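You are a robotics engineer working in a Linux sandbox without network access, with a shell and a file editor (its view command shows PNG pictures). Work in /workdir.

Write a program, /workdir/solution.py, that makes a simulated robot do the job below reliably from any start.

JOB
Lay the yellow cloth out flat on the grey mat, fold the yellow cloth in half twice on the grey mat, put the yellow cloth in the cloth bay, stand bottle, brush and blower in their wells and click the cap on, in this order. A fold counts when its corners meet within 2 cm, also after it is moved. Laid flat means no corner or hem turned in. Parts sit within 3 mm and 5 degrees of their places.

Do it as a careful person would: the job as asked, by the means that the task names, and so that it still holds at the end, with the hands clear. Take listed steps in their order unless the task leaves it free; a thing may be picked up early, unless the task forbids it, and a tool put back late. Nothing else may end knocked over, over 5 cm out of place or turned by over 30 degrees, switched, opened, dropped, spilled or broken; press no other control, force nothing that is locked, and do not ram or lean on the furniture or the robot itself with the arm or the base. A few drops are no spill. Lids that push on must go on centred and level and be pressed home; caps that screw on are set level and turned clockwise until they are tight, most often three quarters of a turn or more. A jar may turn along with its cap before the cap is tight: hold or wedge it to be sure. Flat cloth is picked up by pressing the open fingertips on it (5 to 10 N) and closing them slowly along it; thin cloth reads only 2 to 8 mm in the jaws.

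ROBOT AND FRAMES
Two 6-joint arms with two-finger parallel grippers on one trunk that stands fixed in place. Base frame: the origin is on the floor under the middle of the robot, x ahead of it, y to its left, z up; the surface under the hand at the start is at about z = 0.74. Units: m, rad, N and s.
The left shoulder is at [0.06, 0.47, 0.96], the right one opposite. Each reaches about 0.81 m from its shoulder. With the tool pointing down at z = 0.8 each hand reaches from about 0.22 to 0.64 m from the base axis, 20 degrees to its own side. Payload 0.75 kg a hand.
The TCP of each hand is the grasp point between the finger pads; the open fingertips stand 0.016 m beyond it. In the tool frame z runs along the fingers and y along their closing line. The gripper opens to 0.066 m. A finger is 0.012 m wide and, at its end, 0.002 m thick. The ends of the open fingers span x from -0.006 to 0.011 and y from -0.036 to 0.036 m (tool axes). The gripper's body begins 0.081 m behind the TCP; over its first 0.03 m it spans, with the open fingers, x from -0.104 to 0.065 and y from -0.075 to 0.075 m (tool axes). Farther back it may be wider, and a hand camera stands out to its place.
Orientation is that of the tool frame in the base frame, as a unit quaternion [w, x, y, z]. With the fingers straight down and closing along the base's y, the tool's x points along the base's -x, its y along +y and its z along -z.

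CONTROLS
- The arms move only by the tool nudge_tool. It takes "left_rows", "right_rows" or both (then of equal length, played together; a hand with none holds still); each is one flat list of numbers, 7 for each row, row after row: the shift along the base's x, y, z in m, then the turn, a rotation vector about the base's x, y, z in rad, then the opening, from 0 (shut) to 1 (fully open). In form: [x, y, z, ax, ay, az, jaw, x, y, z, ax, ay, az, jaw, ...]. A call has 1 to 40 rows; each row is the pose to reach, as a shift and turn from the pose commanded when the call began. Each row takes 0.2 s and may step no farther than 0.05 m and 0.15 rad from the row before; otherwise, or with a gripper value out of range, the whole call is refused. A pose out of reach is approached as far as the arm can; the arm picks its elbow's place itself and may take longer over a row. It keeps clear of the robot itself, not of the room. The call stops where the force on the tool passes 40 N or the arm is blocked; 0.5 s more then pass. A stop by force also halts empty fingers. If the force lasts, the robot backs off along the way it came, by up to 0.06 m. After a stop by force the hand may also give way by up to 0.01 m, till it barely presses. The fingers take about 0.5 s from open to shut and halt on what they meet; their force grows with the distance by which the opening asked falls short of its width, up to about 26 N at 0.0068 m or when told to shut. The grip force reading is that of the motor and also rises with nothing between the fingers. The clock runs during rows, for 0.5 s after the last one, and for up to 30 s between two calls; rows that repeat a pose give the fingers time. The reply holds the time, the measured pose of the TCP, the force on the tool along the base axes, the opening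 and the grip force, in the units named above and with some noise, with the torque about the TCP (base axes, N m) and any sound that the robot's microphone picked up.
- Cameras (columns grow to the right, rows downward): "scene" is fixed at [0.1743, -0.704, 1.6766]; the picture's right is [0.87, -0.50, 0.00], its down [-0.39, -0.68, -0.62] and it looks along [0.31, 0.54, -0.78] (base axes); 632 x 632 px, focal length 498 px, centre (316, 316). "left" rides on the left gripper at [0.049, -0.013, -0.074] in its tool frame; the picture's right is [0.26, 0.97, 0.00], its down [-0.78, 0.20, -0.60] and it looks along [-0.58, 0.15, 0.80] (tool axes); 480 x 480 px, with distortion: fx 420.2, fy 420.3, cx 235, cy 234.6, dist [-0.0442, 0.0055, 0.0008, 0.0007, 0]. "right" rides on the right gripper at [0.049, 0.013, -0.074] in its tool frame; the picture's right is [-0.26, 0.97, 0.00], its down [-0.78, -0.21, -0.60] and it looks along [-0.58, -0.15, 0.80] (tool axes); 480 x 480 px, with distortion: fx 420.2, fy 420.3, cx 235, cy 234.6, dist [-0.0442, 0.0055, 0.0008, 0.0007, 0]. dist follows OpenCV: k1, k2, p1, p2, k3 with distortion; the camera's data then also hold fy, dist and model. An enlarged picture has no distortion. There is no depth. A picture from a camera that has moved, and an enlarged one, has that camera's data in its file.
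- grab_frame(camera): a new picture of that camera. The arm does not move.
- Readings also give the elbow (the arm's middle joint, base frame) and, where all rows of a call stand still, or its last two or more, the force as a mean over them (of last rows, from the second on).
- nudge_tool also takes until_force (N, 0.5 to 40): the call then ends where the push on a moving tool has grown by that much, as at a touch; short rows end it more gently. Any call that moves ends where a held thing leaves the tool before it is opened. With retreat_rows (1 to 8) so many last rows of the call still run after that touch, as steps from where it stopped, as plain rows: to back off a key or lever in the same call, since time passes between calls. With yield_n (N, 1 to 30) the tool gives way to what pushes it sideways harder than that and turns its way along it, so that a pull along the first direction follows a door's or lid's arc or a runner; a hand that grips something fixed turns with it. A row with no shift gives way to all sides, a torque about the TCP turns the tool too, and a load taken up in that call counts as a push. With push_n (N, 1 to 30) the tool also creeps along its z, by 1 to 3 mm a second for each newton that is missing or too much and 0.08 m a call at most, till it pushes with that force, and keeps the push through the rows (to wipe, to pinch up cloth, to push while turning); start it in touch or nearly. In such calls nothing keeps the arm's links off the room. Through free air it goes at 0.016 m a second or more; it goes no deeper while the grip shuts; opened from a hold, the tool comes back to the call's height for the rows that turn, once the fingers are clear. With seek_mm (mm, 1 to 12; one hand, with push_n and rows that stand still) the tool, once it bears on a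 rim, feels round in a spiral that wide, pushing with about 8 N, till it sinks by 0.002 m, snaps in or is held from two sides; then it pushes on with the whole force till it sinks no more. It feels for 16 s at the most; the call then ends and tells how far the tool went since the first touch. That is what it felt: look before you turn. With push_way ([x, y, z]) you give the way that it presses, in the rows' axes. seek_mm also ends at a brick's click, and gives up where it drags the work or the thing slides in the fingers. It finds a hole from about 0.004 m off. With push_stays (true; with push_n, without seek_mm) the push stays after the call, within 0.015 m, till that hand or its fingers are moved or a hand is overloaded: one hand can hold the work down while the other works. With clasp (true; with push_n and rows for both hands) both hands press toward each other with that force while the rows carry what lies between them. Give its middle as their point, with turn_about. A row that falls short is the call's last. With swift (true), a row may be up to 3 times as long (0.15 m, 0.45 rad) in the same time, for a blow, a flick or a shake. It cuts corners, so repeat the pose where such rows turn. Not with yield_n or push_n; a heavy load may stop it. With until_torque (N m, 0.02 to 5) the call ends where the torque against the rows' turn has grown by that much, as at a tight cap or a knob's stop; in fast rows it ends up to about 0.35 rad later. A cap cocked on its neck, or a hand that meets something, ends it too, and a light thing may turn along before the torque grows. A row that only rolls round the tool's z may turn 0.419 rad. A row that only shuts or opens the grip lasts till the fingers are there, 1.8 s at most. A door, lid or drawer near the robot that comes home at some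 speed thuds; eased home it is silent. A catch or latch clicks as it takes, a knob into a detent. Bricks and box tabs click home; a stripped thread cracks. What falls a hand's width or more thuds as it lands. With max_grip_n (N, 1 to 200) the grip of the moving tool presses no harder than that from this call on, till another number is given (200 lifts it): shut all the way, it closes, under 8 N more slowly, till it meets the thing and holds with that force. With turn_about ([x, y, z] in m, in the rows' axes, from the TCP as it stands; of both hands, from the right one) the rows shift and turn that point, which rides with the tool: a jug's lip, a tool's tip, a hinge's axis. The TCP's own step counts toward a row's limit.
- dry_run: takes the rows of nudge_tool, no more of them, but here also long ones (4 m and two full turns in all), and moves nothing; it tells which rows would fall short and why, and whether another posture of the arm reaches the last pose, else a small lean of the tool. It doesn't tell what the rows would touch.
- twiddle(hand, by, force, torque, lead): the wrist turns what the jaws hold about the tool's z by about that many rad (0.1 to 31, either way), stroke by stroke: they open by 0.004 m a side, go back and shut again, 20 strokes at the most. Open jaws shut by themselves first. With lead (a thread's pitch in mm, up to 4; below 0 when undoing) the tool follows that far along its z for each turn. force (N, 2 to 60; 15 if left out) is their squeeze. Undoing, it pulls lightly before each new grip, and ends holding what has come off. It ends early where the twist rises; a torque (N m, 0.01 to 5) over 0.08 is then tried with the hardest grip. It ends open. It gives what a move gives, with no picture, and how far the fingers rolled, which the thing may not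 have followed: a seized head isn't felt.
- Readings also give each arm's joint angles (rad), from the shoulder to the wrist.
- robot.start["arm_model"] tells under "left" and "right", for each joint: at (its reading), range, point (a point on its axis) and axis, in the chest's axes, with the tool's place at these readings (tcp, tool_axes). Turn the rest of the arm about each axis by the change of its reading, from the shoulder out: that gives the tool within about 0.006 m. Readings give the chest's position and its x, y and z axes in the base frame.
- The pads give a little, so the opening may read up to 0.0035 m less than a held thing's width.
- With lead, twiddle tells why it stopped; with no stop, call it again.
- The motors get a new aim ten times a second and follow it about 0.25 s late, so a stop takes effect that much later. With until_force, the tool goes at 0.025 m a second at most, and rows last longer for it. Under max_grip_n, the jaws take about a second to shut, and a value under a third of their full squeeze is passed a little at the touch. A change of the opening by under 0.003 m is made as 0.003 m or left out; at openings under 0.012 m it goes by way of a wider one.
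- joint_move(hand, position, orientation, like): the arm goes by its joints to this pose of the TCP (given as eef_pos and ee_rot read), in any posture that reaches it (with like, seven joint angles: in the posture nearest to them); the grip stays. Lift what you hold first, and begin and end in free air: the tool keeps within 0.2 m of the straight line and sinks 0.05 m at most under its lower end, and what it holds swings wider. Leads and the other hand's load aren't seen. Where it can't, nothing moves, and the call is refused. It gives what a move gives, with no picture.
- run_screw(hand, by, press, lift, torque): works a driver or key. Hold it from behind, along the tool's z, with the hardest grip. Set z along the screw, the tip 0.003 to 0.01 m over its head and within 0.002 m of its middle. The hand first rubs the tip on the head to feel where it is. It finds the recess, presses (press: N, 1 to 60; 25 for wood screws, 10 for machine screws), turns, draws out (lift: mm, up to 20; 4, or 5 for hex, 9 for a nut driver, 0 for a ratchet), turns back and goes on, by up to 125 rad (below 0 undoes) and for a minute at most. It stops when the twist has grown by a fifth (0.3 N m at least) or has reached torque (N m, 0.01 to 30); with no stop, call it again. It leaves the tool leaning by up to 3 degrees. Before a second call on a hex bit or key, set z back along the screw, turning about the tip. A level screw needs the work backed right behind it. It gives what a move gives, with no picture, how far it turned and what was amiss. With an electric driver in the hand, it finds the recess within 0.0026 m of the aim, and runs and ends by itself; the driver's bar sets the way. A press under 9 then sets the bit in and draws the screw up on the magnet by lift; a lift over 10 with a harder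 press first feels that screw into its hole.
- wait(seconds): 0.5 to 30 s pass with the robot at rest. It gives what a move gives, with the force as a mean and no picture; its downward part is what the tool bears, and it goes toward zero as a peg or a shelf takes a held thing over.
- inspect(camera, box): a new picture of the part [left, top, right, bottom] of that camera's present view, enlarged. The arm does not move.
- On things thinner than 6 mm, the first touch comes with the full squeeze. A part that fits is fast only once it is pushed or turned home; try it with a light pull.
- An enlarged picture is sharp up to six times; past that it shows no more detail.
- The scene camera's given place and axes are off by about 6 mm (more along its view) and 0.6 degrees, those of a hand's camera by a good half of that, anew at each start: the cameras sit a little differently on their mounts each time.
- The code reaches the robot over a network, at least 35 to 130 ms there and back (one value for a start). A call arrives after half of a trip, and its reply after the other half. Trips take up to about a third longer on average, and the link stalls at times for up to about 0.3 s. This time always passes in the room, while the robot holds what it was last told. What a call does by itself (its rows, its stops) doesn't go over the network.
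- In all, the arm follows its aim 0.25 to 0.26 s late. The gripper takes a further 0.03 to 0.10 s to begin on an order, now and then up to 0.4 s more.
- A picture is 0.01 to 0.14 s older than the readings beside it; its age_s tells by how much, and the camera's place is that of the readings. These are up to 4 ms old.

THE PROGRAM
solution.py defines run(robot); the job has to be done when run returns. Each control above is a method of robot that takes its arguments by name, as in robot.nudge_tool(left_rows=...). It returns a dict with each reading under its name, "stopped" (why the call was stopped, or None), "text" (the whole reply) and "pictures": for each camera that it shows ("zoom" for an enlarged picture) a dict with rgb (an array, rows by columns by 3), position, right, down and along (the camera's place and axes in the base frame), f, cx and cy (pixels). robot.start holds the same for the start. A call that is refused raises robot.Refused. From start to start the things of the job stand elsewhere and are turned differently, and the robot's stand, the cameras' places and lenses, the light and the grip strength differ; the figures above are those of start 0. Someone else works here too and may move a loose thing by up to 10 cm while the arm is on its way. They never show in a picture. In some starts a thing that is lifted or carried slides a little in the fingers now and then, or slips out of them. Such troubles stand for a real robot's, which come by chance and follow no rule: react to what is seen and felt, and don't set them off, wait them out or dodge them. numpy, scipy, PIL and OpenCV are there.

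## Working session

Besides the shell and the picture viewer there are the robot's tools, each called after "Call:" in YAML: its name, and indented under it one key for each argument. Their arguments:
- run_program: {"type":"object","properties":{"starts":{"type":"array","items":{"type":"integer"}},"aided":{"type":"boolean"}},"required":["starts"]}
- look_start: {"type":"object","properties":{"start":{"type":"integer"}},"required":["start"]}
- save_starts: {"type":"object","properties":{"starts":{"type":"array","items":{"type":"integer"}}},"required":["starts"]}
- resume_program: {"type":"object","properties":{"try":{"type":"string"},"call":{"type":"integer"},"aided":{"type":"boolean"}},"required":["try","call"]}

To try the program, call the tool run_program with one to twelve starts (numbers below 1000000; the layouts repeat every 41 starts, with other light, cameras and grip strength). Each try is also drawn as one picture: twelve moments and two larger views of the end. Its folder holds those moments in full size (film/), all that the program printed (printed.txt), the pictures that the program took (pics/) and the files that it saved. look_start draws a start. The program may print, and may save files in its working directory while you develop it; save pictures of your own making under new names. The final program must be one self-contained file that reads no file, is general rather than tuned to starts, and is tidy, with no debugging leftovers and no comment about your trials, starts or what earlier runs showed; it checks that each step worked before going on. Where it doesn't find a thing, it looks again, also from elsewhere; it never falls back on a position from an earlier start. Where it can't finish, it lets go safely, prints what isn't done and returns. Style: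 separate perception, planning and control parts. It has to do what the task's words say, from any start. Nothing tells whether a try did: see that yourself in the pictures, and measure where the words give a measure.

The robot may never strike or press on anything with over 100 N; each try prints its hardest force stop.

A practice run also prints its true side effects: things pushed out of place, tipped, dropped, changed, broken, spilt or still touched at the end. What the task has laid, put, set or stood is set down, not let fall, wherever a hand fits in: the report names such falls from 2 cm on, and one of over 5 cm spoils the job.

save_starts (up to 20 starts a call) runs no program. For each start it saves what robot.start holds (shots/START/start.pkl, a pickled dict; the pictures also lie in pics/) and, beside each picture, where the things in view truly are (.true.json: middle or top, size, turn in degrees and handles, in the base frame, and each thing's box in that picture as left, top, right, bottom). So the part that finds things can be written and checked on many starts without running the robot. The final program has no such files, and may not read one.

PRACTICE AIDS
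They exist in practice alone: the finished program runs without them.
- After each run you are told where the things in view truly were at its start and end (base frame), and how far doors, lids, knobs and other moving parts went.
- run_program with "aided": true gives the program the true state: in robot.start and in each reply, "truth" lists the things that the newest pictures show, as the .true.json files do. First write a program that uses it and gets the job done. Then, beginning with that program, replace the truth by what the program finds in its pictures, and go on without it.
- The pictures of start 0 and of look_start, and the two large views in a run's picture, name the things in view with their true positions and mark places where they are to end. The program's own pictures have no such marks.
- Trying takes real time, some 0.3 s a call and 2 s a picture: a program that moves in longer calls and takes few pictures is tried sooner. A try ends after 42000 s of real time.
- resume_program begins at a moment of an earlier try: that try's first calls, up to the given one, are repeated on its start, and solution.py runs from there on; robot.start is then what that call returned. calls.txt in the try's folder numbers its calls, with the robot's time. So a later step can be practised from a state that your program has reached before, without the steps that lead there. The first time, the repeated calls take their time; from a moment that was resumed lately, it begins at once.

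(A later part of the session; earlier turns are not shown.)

```bash
cd /workdir; awk '/sits brush/{f=1} f' runs/079_start259/log.txt | cut -c1-230 | head -40; echo; awk '/sits blower/{f=1} f' runs/079_start274/log.txt | cut -c1-200 | head -20; cat src/o_parts.py
```

```text
[317 505] sits brush True true [0.3, 0.4, 0.0] 0
[319 508] examined blower [-142, -117] err [0.1, -0.5, -0.1] tilt 0 seen 0.0
[327 518] gripped case ([1, -1], [-1, 0]) [2.3, 0.1, 44.4] err [2.3, -1.8, -0.3] tilt 0 seen 0.3
[328 520] picked blower pitch 0.0 opening 0.0333 5.3 held [2, 0, 44]
[330 523] in hand case ([0, 0], [-1, 0]) [1.2, -0.9, 50.0] err [1.3, -2.7, -4.7] tilt 0 seen 1.1
[332 525] in hand case ([0, 0], [-1, 0]) [1.0, -1.0, 50.0] err [0.6, -3.3, -5.0] tilt 1 seen 0.4
[339 531] in hand case ([0, 0], [-1, 0]) [3.3, -1.5, 49.5] err [-0.1, 0.2, -5.6] tilt 11 seen 1.8
[341 533] in hand case ([0, 0], [-1, 0]) [1.9, -1.5, 43.6] err [-0.4, 0.5, -0.6] tilt 11 seen 0.0
[348 539] in hand case ([0, 0], [-1, 0]) [1.4, -2.4, 43.9] err [-2.0, 2.2, -2.5] tilt 17 seen 1.1
[350 541] in hand case ([0, 0], [-1, 0]) [1.4, -2.3, 44.1] err [-2.1, 1.5, -2.1] tilt 18 seen 1.2
[357 547] in hand case ([0, 0], [-1, 0]) [1.9, -2.9, 43.9] err [-2.2, 3.9, -4.5] tilt 22 seen 0.4
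[359 549] in hand case ([0, 0], [-1, 0]) [1.8, -2.5, 43.9] err [-2.3, 2.7, -6.6] tilt 19 seen 1.2
[367 556] in hand case ([0, -1], [-1, 1]) [1.8, -2.5, 43.9] err [-19.6, 17.9, 1.8] tilt 55 seen 0.3
[369 560] let go blower [128, -59, 754]
[371 562] sits blower False true [17.4, -16.6, 7.0] 37
[373 565] examined blower [153, -84] err [9.9, -10.0, -40.9] tilt 37 seen 90.0
[375 568] case ([0, 0], [-2, 1])
[377 570] examined blower [169, -71] err [25.6, 2.8, -40.7] tilt 37 seen 89.8
[379 573] case ([-1, 0], [-2, 1])
[381 575] examined blower [189, -70] err [46.1, 4.3, -40.3] tilt 37 seen 89.5
[383 578] case ([0, 0], [-2, 1])
[385 581] examined blower [159, -71] err [16.1, 3.0, -35.7] tilt 37 seen 89.4
[387 584] case ([0, 0], [-2, 1])
[389 586] examined blower [155, -78] err [12.3, -3.8, -36.6] tilt 37 seen 89.7
[391 589] case ([0, 0], [-2, 1])
[393 592] examined blower [162, -72] err [18.7, 2.1, -40.4] tilt 37 seen 89.7
[395 594] case ([-1, 0], [-2, 1])
[397 597] examined blower [158, -71] err [14.8, 3.2, -36.7] tilt 37 seen 89.8
[397 597] seat raised Failed('the blower is not in its place')
[397 597] STOPPED the blower is not in its place
[397 597] FAILED parts None None

[443 649] sits blower True true [0.3, -0.1, 0.0] 0
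[447 658] examined cap [-196, 47] err [2.2, 0.1, 1.3] tilt 90 seen 0.1
[451 663] pick raised Failed('something is in the way of the fingers at the cap')
[453 669] case ([0, 0], [0, 0])
[455 672] examined cap [-197, 47] err [0.8, -0.4, 0.1] tilt 90 seen 90.0
[462 681] gripped case ([0, 0], [0, 0]) [-10.1, 0.5, 1.8] err [0.0, 0.8, 0.2] tilt 90 seen 90.0
[463 683] picked cap pitch 1.85 opening 0.0226 11.9 held [-10, 0, 2]
[465 687] in hand case ([0, 0], [0, 0]) [-10.1, 0.5, 1.8] err [1.5, -0.6, 0.6] tilt 90 seen 90.5
[467 688] in hand case ([0, 0], [0, 0]) [-10.1, 0.5, 1.8] err [1.6, 0.3, 0.8] tilt 89 seen 89.7
[472 695] let go cap [-111, -188, 751]
[474 699] case ([0, 0], [0, 0])
[478 710] examined cap [-112, -174] err [1.0, 0.1, -0.5] tilt 90 seen 90.1
[484 718] gripped case ([0, 0], [0, 0]) [-11.4, -0.8, 1.6] err [-0.4, -0.5, -1.0] tilt 90 seen 90.3
[485 720] picked cap pitch 1.85 opening 0.0226 11.6 held [-11, -1, 2]
[485 720] TIME UP parts
# ======================================================================================================
# Control: the parts
# ======================================================================================================
class PartWork:
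    """Finds the parts, moves them out of the cloth's way, and seats them; all with the right hand."""
    SQUEEZE = {"bottle": 16, "brush": 14, "blower": 7, "cap": 14}
    # Where a missing part is looked for: x and y in the case's frame, and the swing of the view.
    SEARCH = [(-0.13, -0.12, -0.9), (-0.13, 0.1, 0.9), (-0.14, 0.0, 0.0), (0.05, 0.0, 0.0), (0.0, 0.25, 0.3), (0.0, -0.22, -0.3),
              (0.2, 0.0, 0.0), (-0.1, 0.4, 0.5)]

    def __init__(self, rig, views):
        self.rig, self.room, self.calibration = rig, rig.room, rig.calibration
        self.held = None  # the pose of the part in the hand, in the tool's frame
        self.seated = []
        self.heard_before = 0  # how many sounds had been heard before a part was last taken
        self.overview = [Sight(view, self.calibration) for view in views if view.camera == "right"][:4]
        for name in ("blower", "bottle", "brush", "cap"):
            part = locate_part(name, self.overview, self.room)
            if part is not None:
                self.room.parts[name] = part
                for sight in self.overview:
                    sight.hide(part)

    # ------------------------------------------------------------------------------------------ looking
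    def sights(self, views, name):
        return [Sight(view, self.calibration, [part for part in self.room.parts.values() if part.name != name]) for view in views]

    def look_at(self, name, target, distance, **how):
        return self.sights(self.rig.sight({"right": target}, distance, **how), name)

    def search(self, name):
        """Look for a part where it last was, then all round the case."""
        last = self.room.parts.get(name)
        looks = [(self.calibration.case([x, y, TABLE]), swing) for x, y, swing in self.SEARCH]
        for target, swing in ([] if last is None else [(at_height(last.middle, TABLE), 0.0)]) + looks:
            sights = self.look_at(name, target, 0.34, swing=swing, tilt=-0.2)
            part = locate_part(name, sights, self.room) if sights else None
            if part is not None:
                self.room.parts[name] = part
                return part
        self.room.parts.pop(name, None)
        raise Failed(f"the {name} is not to be seen")

    def examine(self, name):
        """The part as a close look shows it; the cap's open end is told from its darkness."""
        part = self.room.parts.get(name) or self.search(name)
        for _ in range(3):
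            swings = [0.0]
            if name == "cap" and part.lying:
                swings = [wrap(bearing(way * part.axis) - bearing(part.middle - SHOULDER["right"])) for way in (1, -1)]
            sights = [sight for swing in swings for sight in
                      self.look_at(name, part.middle, 0.2, swing=np.clip(swing, -2.5, 2.5), tilt=0.15 if len(swings) > 1 else -0.2)]
            seen = locate_part(name, sights, self.room, part) if sights else part
            if seen is not None and (norm(seen.middle - part.middle) < 0.03 or name != "cap"):
                self.room.parts[name] = right_way_round(sights, seen, self.room.case) if name == "cap" else seen
                return self.room.parts[name]
            part = self.room.parts[name] = seen or self.search(name)
        raise Failed(f"the {name} does not stay in its place")

    # ------------------------------------------------------------------------------------------- moving
    def go_over(self, pose, **options):
        self.rig.travel({"right": self.rig.arm("right").joints(pose)}, hold=1, **options)

    def holds(self, part):
        give = 0.014 if part.name == "blower" else 0.004
        return 2 * part.radii[1] - give < self.rig.opening["right"] < 2 * part.radii[1] + 0.003

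    def pick(self, grip):
        """Look once more from over the part, take it and lift it."""
        rig, name = self.rig, grip.part.name
        self.go_over(grip.backed(grip.pose), jaws={"right": grip.opening / JAW_SPAN})
        part = follow_part(self.sights([rig.learn("right")], name), grip.part)
        if part is None:
            raise Failed(f"the {name} is no longer there")
        self.room.parts[name], grip = part, grip.on(part)
        rig.settle({"right": grip.backed(grip.pose)}, 0.003, 1)
        near = grip.pose.shifted(-0.004 * grip.pose.r[:, 2])
        stopped = rig.glide({"right": [near]}, 0.07)
        if stopped or rig.tool("right").gap(near)[0] > 0.007:
            rig.glide({"right": [grip.backed(grip.pose)]}, 0.07)
            raise Failed(f"something is in the way of the fingers at the {name}")
        rig.settle({"right": grip.pose}, 0.001, 2)
        rig.grip({"right": 0.0}, 1, max_grip_n=self.SQUEEZE[name])
        tool = rig.tool("right")
        held = tool.inv() @ part.pose
        planned = grip.pose.inv() @ part.pose
        self.held = Pose([held.p[0], 0.0, held.p[2]], planned.r)
        if not self.holds(part):
            self.let_go(grip)
            raise Failed(f"the grip missed the {name}")
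        del self.room.parts[name]
        self.look_in_hand(part, False)
        rig.load["right"] = np.column_stack([self.held(part.hull()), np.zeros(len(part.hull()))])
        rig.glide({"right": [tool.shifted((BAY_FLOOR + CARRY - part.bottom) * UP)]}, 0.08)

    def look_in_hand(self, part, lifted=True):
        """Measure how the part sits in the fingers and, over the wells, where the case is."""
        if not self.holds(part):
            raise Failed(f"the {part.name} has slipped out")
        tool = self.rig.tool("right")
        part, (sight,) = Part(part.name, tool @ self.held), self.sights([self.rig.look("right")], part.name)
        if self.room.pushed_case and norm(self.room.case.inv()(part.middle)[:2] - [0.128, 0]) < 0.08:
            sight.hide(part)
            self.room.pushed_case = follow_case(sight, self.room.case) or self.room.case
        self.held = tool.inv() @ held_part(sight, part, tool, lifted).pose

    def let_go(self, grip):
        rig = self.rig
        self.room.parts[grip.part.name] = Part(grip.part.name, rig.tool("right") @ self.held)
        self.held = rig.load["right"] = None
        rig.grip({"right": grip.opening / JAW_SPAN}, 2, max_grip_n=200)
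        rig.withdraw(["right"], grip.reach)

    def move(self, part, places):
        """Take a part to the first of the places that the arm can; a seat is felt into."""
        rig = self.rig
        plan = plan_move(self.room, rig.joints, part, places)
        if plan is None:
            return None
        grip, place, pose = plan
        self.pick(grip)
        try:
            self.go_over(aligned(pose, self.held, place).shifted(CARRY * UP), speed=0.15)
            self.look_in_hand(part)
            rig.glide({"right": [aligned(pose, self.held, place).shifted(LIFT * UP)]}, 0.08)
            self.look_in_hand(part)
            self.lower(place, pose)
        except Failed:
            self.set_aside(grip)
            raise
        self.let_go(grip)
        return place

    def lower(self, place, pose):
        rig = self.rig
        if place.bottom > BOARD_TOP + 0.002:
            return self.sink(place.name, pose)
        pose = aligned(pose, self.held, place)
        rig.glide({"right": [pose.shifted(0.006 * UP)]}, 0.06)
        rig.settle({"right": pose.shifted(0.004 * UP)}, 0.002, 1)
        rig.glide({"right": [pose.shifted(-0.002 * UP)]}, 0.025)

    def descend(self, pose):
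        """Go down to a pose in steps, each aimed anew, or until the part bears. The fingers stay over the wells."""
        rig, friction = self.rig, 3.0
        bottom = max(pose.p[2] - 0.002, CASE_TOP + 0.003 - (pose.r @ TIP)[2])
        for step in range(12):
            height, push = rig.tool("right").p[2], rig.force["right"][2]
            if height < bottom + 0.003 or push > friction + 3.5 and step:
                break
            friction = np.clip(push, friction, 6.5) if step < 3 else friction
            rig.glide({"right": [Pose(at_height(pose.p, max(bottom, height - (0.005 if step < 5 else 0.008))), pose.r)]}, 0.03)

    def sink(self, name, pose):
        """Lower the held part into its well, or the cap over the nozzle; where it lands on the rim, look and try again."""
        for x, y in 0.0017 * np.array([(0, 0), (0, 0), (1, 0), (-1, 0), (0, 1), (0, -1)]):
            seat = seat_of(self.room, name)
            self.descend(aligned(pose, self.held, seat).shifted([x, y, 0]))
            self.look_in_hand(seat)
            if (self.rig.tool("right") @ self.held).p[2] < seat.pose.p[2] + PAST_THE_RIM[name]:
                return
            self.rig.glide({"right": [aligned(pose, self.held, seat).shifted((LIFT + 0.005) * UP)]}, 0.04)
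            self.look_in_hand(seat)
        raise Failed(f"the {name} does not go in")

    def set_aside(self, grip):
        """After a failure: set what is still in the fingers down at a bare place, and let go."""
        rig, part = self.rig, grip.part
        if rig.opening["right"] > 0.003:
            tool = rig.tool("right")
            now = Part(part.name, tool @ self.held)
            rig.glide({"right": [tool.shifted(max(0.002, BAY_FLOOR + CARRY - now.bottom) * UP)]}, 0.06)
            yaws = (None,) if abs(now.axis[2]) > 0.7 else (bearing(now.axis),)
            poses = [aligned(tool, self.held, place) for place in parking_places(self.room, part, self.overview, yaws)]
            pose = next((pose for pose in poses if grip.cost(self.room, pose, rig.joints) is not None), grip.pose)
            self.go_over(pose.shifted(CARRY * UP), speed=0.15)
            rig.glide({"right": [pose.shifted(-0.002 * UP)]}, 0.05)
            self.let_go(grip)
        else:
            self.held = rig.load["right"] = None
            rig.grip({"right": 1.0}, 1, max_grip_n=200)

    # --------------------------------------------------------------------------------------------- steps
    def park(self, part):
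        """Stand a part at a bare place; if no grip allows that, lay it down so that one will."""
        yaws = tuple(bearing(self.calibration.case.r[:, 0]) + np.array([0.5, -0.5, 0.25, -0.25, 0.0]) * np.pi)
        if not (self.move(part, parking_places(self.room, part, self.overview)[:8])
                or self.move(part, parking_places(self.room, part, self.overview, yaws)[:20])):
            raise Failed(f"the {part.name} is out of reach")

    def clear_the_way(self):
        for name in PROFILES:
            for _ in range(5):
                try:
                    if not in_the_way(self.room, self.room.parts.get(name) or self.search(name)):
                        break
                    part = self.examine(name)
                    if in_the_way(self.room, part):
                        self.park(part)
                except Failed as trouble:
                    print("clearing the way:", trouble)

    def press_cap(self, turn, push):
        """Press on the cap with the shut fingertips. Gives whether it was heard to snap home."""
        rig, top = self.rig, seat_of(self.room, "cap").pose([0, 0, PROFILES["cap"][-1][0]])
        pose = Pose(top - turn @ TIP, turn)
        if rig.tool("right").gap(pose)[0] > 0.05:
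            self.go_over(pose.shifted(0.04 * UP), jaws={"right": 0.0})
        else:
            rig.glide({"right": [pose.shifted(0.03 * UP)]}, 0.08)
        rig.glide({"right": [pose.shifted(0.02 * UP)]}, 0.04, jaws={"right": 0.0}, hold=2)
        rig.settle({"right": pose.shifted(0.012 * UP)}, 0.001, 3)
        rig.glide({"right": [pose.shifted(0.001 * UP)]}, 0.02)
        if rig.tool("right").p[2] > pose.p[2] + 0.0055:  # it sits cocked, and a light touch may right it
            push = 6
        rig.grip({"right": 0.0}, 12, push_n=push, push_way=[0, 0, -1])
        rig.send({"right": [(height * UP, LEVEL, 0.0) for height in np.linspace(0.012, 0.03 + push / 1000, 5)]})
        return any("snap" in sound for sound in rig.sounds[self.heard_before:])

    def click_cap(self):
        """Press the cap until it snaps. Gives whether it is then seen on the bottle."""
        turn = self.rig.tool("right").r
        for push in (25, 30, 30, 30):
            snapped = self.press_cap(turn, push)
            if not self.sits("cap", 0.004 if snapped else 0.012):
                return False
            if snapped:
                return True
        print("the cap was not heard to click")
        return self.sits("cap")

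    def sits(self, name, within=0.004):
        """Whether a look shows the part home in its seat."""
        seat = seat_of(self.room, name)
        sights = self.look_at(name, seat.middle, 0.2, tilt=0.25)
        case = sights and follow_case(sights[0], self.room.case, 0.008)
        if case:
            self.room.pushed_case = case
        else:
            self.find_case()
        seat = seat_of(self.room, name)
        seen = fit_edges(sights, seat, SEATED_PLAY) if sights and match(sights, seat) > 0.3 else None
        return (seen is not None and norm(seen.middle - seat.middle) < within
                and sights[0].match(seen, KEY_COLOURS[name][:1])[0] > 0.25)

    def find_case(self):
        """Measure where the case is now; the parts in its wells go with it."""
        room = self.room
        last = room.pushed_case = room.case
        for distance, y, swing in ((0.3, 0.0, 0.0), (0.4, 0.0, -0.4), (0.4, 0.12, 0.0), (0.4, -0.12, 0.0)):
            for sight in self.look_at(None, last([0.128, y, CASE_TOP]), distance, tilt=0.0, swing=swing):
                case = locate_case(sight, last) or follow_case(sight, last, 0.01)
                if case:
                    room.pushed_case = case
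                    room.parts.update({name: seat_of(room, name) for name in self.seated})
                    return
        raise Failed("the case is not to be seen")

    def seat(self, name):
        """Bring a part to its seat, by way of standing it up if need be."""
        troubled = False
        for _ in range(8):
            try:
                if troubled:
                    self.find_case()
                part = self.examine(name)
                if not part.upright:
                    self.park(part)
                    continue
                self.heard_before = len(self.rig.sounds)
                if not self.move(part, [seat_of(self.room, name)]):
                    raise Failed(f"the {name} is out of reach")
                if self.click_cap() if name == "cap" else self.sits(name):
                    self.seated.append(name)
                    return
            except Failed as trouble:
                print(f"seating the {name}:", trouble)
                troubled = True
        raise Failed(f"the {name} is not in its place")
```

```bash
cd /workdir; cat src/l_plan_parts.py
```

```text
# ======================================================================================================
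# Planning: moving the parts
# ======================================================================================================
# How far from its foot a part is gripped: from straight over its top, and from the side.
GRIP_HEIGHTS = {"bottle": (0.034, 0.042), "brush": (0.03, 0.036), "blower": (0.03, 0.03), "cap": (0.008, 0.015)}
# Lower than this over its seat, a part has passed the rim of its well, and the cap the bottle's collar.
PAST_THE_RIM = {"bottle": 0.012, "brush": 0.012, "blower": 0.012, "cap": 0.008}
LIFT = 0.04  # from where a part is let down
CARRY = 0.072  # how high it travels: clear of the case even if it slides down in the fingers
SPINS = np.arange(0, 2 * np.pi, np.pi / 12)


class Grip:
    """The right hand's fingers on both sides of a part. They point to its foot, but for `pitch` from the direction `side`."""

    def __init__(self, part, side, pitch, flip=1):
        along, across = -np.cos(pitch) * part.axis - np.sin(pitch) * side, flip * np.cross(part.axis, side)
        turn = np.column_stack([np.cross(across, along), across, along])
        self.part, self.side, self.pitch, self.flip = part, side, pitch, flip
        self.opening = 2 * part.radius + 0.016
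        point = part.pose([0, 0, GRIP_HEIGHTS[part.name][pitch > 0]])
        room_below = point[2] - part.bottom - (0.0035 if part.upright else 0.0015) - np.abs(turn[2, :2]) @ [0.0055, self.opening / 2]
        self.depth = min(0.018, room_below / -along[2]) if pitch > 0 else 0.0  # of the fingertips beyond the part's axis
        self.pose = Pose(point + self.depth * along - turn @ TIP, turn)
        self.reach = 0.055 if pitch > 0 else part.length - GRIP_HEIGHTS[part.name][0] + 0.015  # from where it is approached

    def backed(self, pose):
        return pose.shifted(-self.reach * pose.r[:, 2])

    def on(self, part):
        """The same grip on the part as it is now seen."""
        return Grip(part, unit(self.side - (self.side @ part.axis) * part.axis), self.pitch, self.flip)

    def cost(self, room, pose, joints):
        """How awkward it is to take hold or to let go with the tool there; None if it cannot be done."""
        skip = (self.part.name,)
        q = room.admits("right", pose, self.opening, 0.002, joints, skip=skip)
        if q is None or any(room.admits("right", other, self.opening, 0.003, joints, skip=skip) is None
                            for other in (self.backed(pose), pose.towards(self.backed(pose), 0.5), pose.shifted(CARRY * UP))):
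            return None
        tight = max(0, 1 - room.clearance("right", q, self.opening, skip) / 0.012)
        return 2 * tight + 0.15 * abs(q[3]) + 0.1 * abs(q[5]) + 2 * max(0, abs(q[5]) - 2.3, abs(q[3]) - 2.0) + 2 * max(0, 0.6 - q[4])


def grips_on(part, attitude, pitch):
    """The grips with which a part can be brought to stand ("up") or to lie ("down"); `pitch` is for one that stands."""
    if part.upright:
        return [Grip(part, heading(spin), pitch, flip) for spin in SPINS for flip in ((1, -1) if pitch else (1,))]
    if part.lying:
        sides = [rot_exp(roll * part.axis) @ unit(UP - part.axis[2] * part.axis) for roll in (0, 0.15, -0.15, 0.3, -0.3)]
        pitches = (0.8, 0.65, 0.95) if attitude == "up" else (1.57, 1.3, 1.85, 2.1)
        return [grip for how in product(sides, pitches, (1, -1)) for grip in [Grip(part, *how)] if grip.depth > 0.005]
    return [Grip(part, heading(spin), 2.35, flip) for spin in SPINS[::2] for flip in (1, -1)] if attitude == "down" else []


def aligned(tool, held, place):
    """The tool's pose, turned as little as can be, that brings a part held at `held` (tool frame) to a place."""
    now = tool @ held
    swing = np.cross(now.r[:, 2], place.axis)
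    turn = rot_exp(unit(swing) * np.arctan2(norm(swing), now.r[:, 2] @ place.axis)) @ now.r
    return Pose(place.pose.p, turn) @ held.inv()


def plan_move(room, joints, part, places, pitch=0.0):
    """The best grip, and the place (the first that will do) with the tool's pose there; or None."""
    grips = grips_on(part, "up" if places[0].upright else "down", pitch) if places else []
    grips = [(cost + abs(grip.pitch - grips[0].pitch) + 4 * abs(grip.pose.r[2, 1]), grip)
             for grip in grips for cost in [grip.cost(room, grip.pose, joints)] if cost is not None]
    for place in places:
        options = []
        for cost, grip in sorted(grips, key=lambda option: option[0])[:6 if pitch else 1 if part.upright else 3]:
            for side in map(heading, SPINS) if place.upright else [UP]:
                turn = Grip(place, side, grip.pitch, grip.flip).pose.r
                pose = Pose(place.pose.p - turn @ grip.pose.inv()(part.pose.p), turn)
                more = grip.cost(room, pose, joints)
                if more is not None:
                    options.append((cost + more + 0.1 * grip.pose.gap(pose)[1], grip, place, pose))
        if options:
            return min(options, key=lambda option: option[0])[1:]
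    return plan_move(room, joints, part, places, pitch + 0.2) if part.upright and pitch < 0.5 else None


def in_the_way(room, part):
    """Whether a part is where the cloth, or a hand that holds it, has to go."""
    points = part.pose(part.hull())
    margin = 0.08 if points[:, 2].max() > TABLE + 0.05 else 0.015
    return bool(box_distance(room.calibration.mat.inv()(points), (-MAT_HALF, MAT_HALF) * 2, 1.0).min() < margin
                or box_distance(room.case.inv()(points), (-0.1, 0.16, -0.1, 0.2), 1.0).min() < 0)


def parking_places(room, part, sights, yaws=(None,)):
    """Bare places beside the case for a part to stand at, or to lie at with these bearings; the best first."""
    case, options = room.case, []
    spots = [(-0.143, y) for y in np.arange(-0.105, 0.05, 0.015)] if yaws == (None,) else []
    for x, y in spots + list(product(np.arange(-0.16, 0.0, 0.025), (-0.175, -0.2, -0.225))):
        for yaw in yaws:
            place = Part.resting(part.name, case, case([x, y, 0]), yaw)
            points = place.pose(place.hull())
            gap = min([other.distance(points).min() for other in room.parts.values() if other.name != part.name] + [0.05])
            on_board = place.bottom > TABLE + 0.004
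            ground = at_height(np.vstack([points, circle(*place.middle[:2], 0.025, 0, 12)[:0 if on_board else 12]]), place.bottom)
            if (gap > 0.02 and not in_the_way(room, place) and is_bare(sights, ground)
                    and (on_board or box_distance(case.inv()(points), BOARD_BOX, 1.0).min() > 0.008)):
                options.append((0.3 * norm(place.middle - part.middle) - 3 * gap + max(0, x + 0.11) + 2 * max(0, 0.3 - place.middle[0]), place))
    return [place for _, place in sorted(options, key=lambda option: option[0])]


def seat_of(room, name):
    """The part as it sits when the job is done."""
    x, y, _ = WELLS["bottle" if name == "cap" else name]
    return Part(name, Pose(room.case([x, y, BAY_FLOOR + (CAP_SEAT if name == "cap" else 0)]), np.eye(3)))
```

```bash
cd /workdir; ls; wc -l src/*.py; ls runs | tail -3
```

```text
dev
pics
queue
runs
shots
solution.py
src
src_048
src_049
src_051
src_052
src_053
src_062
src_067
src_073
src_077
src_078
src_079
start0
    58 src/a_head.py
   187 src/b_kin.py
   458 src/c_calib.py
   230 src/d_cloth.py
   353 src/e_parts.py
   155 src/k_plan.py
   497 src/l_plan_cloth.py
   111 src/l_plan_parts.py
   234 src/m_control.py
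   610 src/n_cloth.py
   279 src/o_parts.py
    52 src/p_survey.py
   100 src/q_job.py
  3324 total
079_start269
079_start274
079_start284
```

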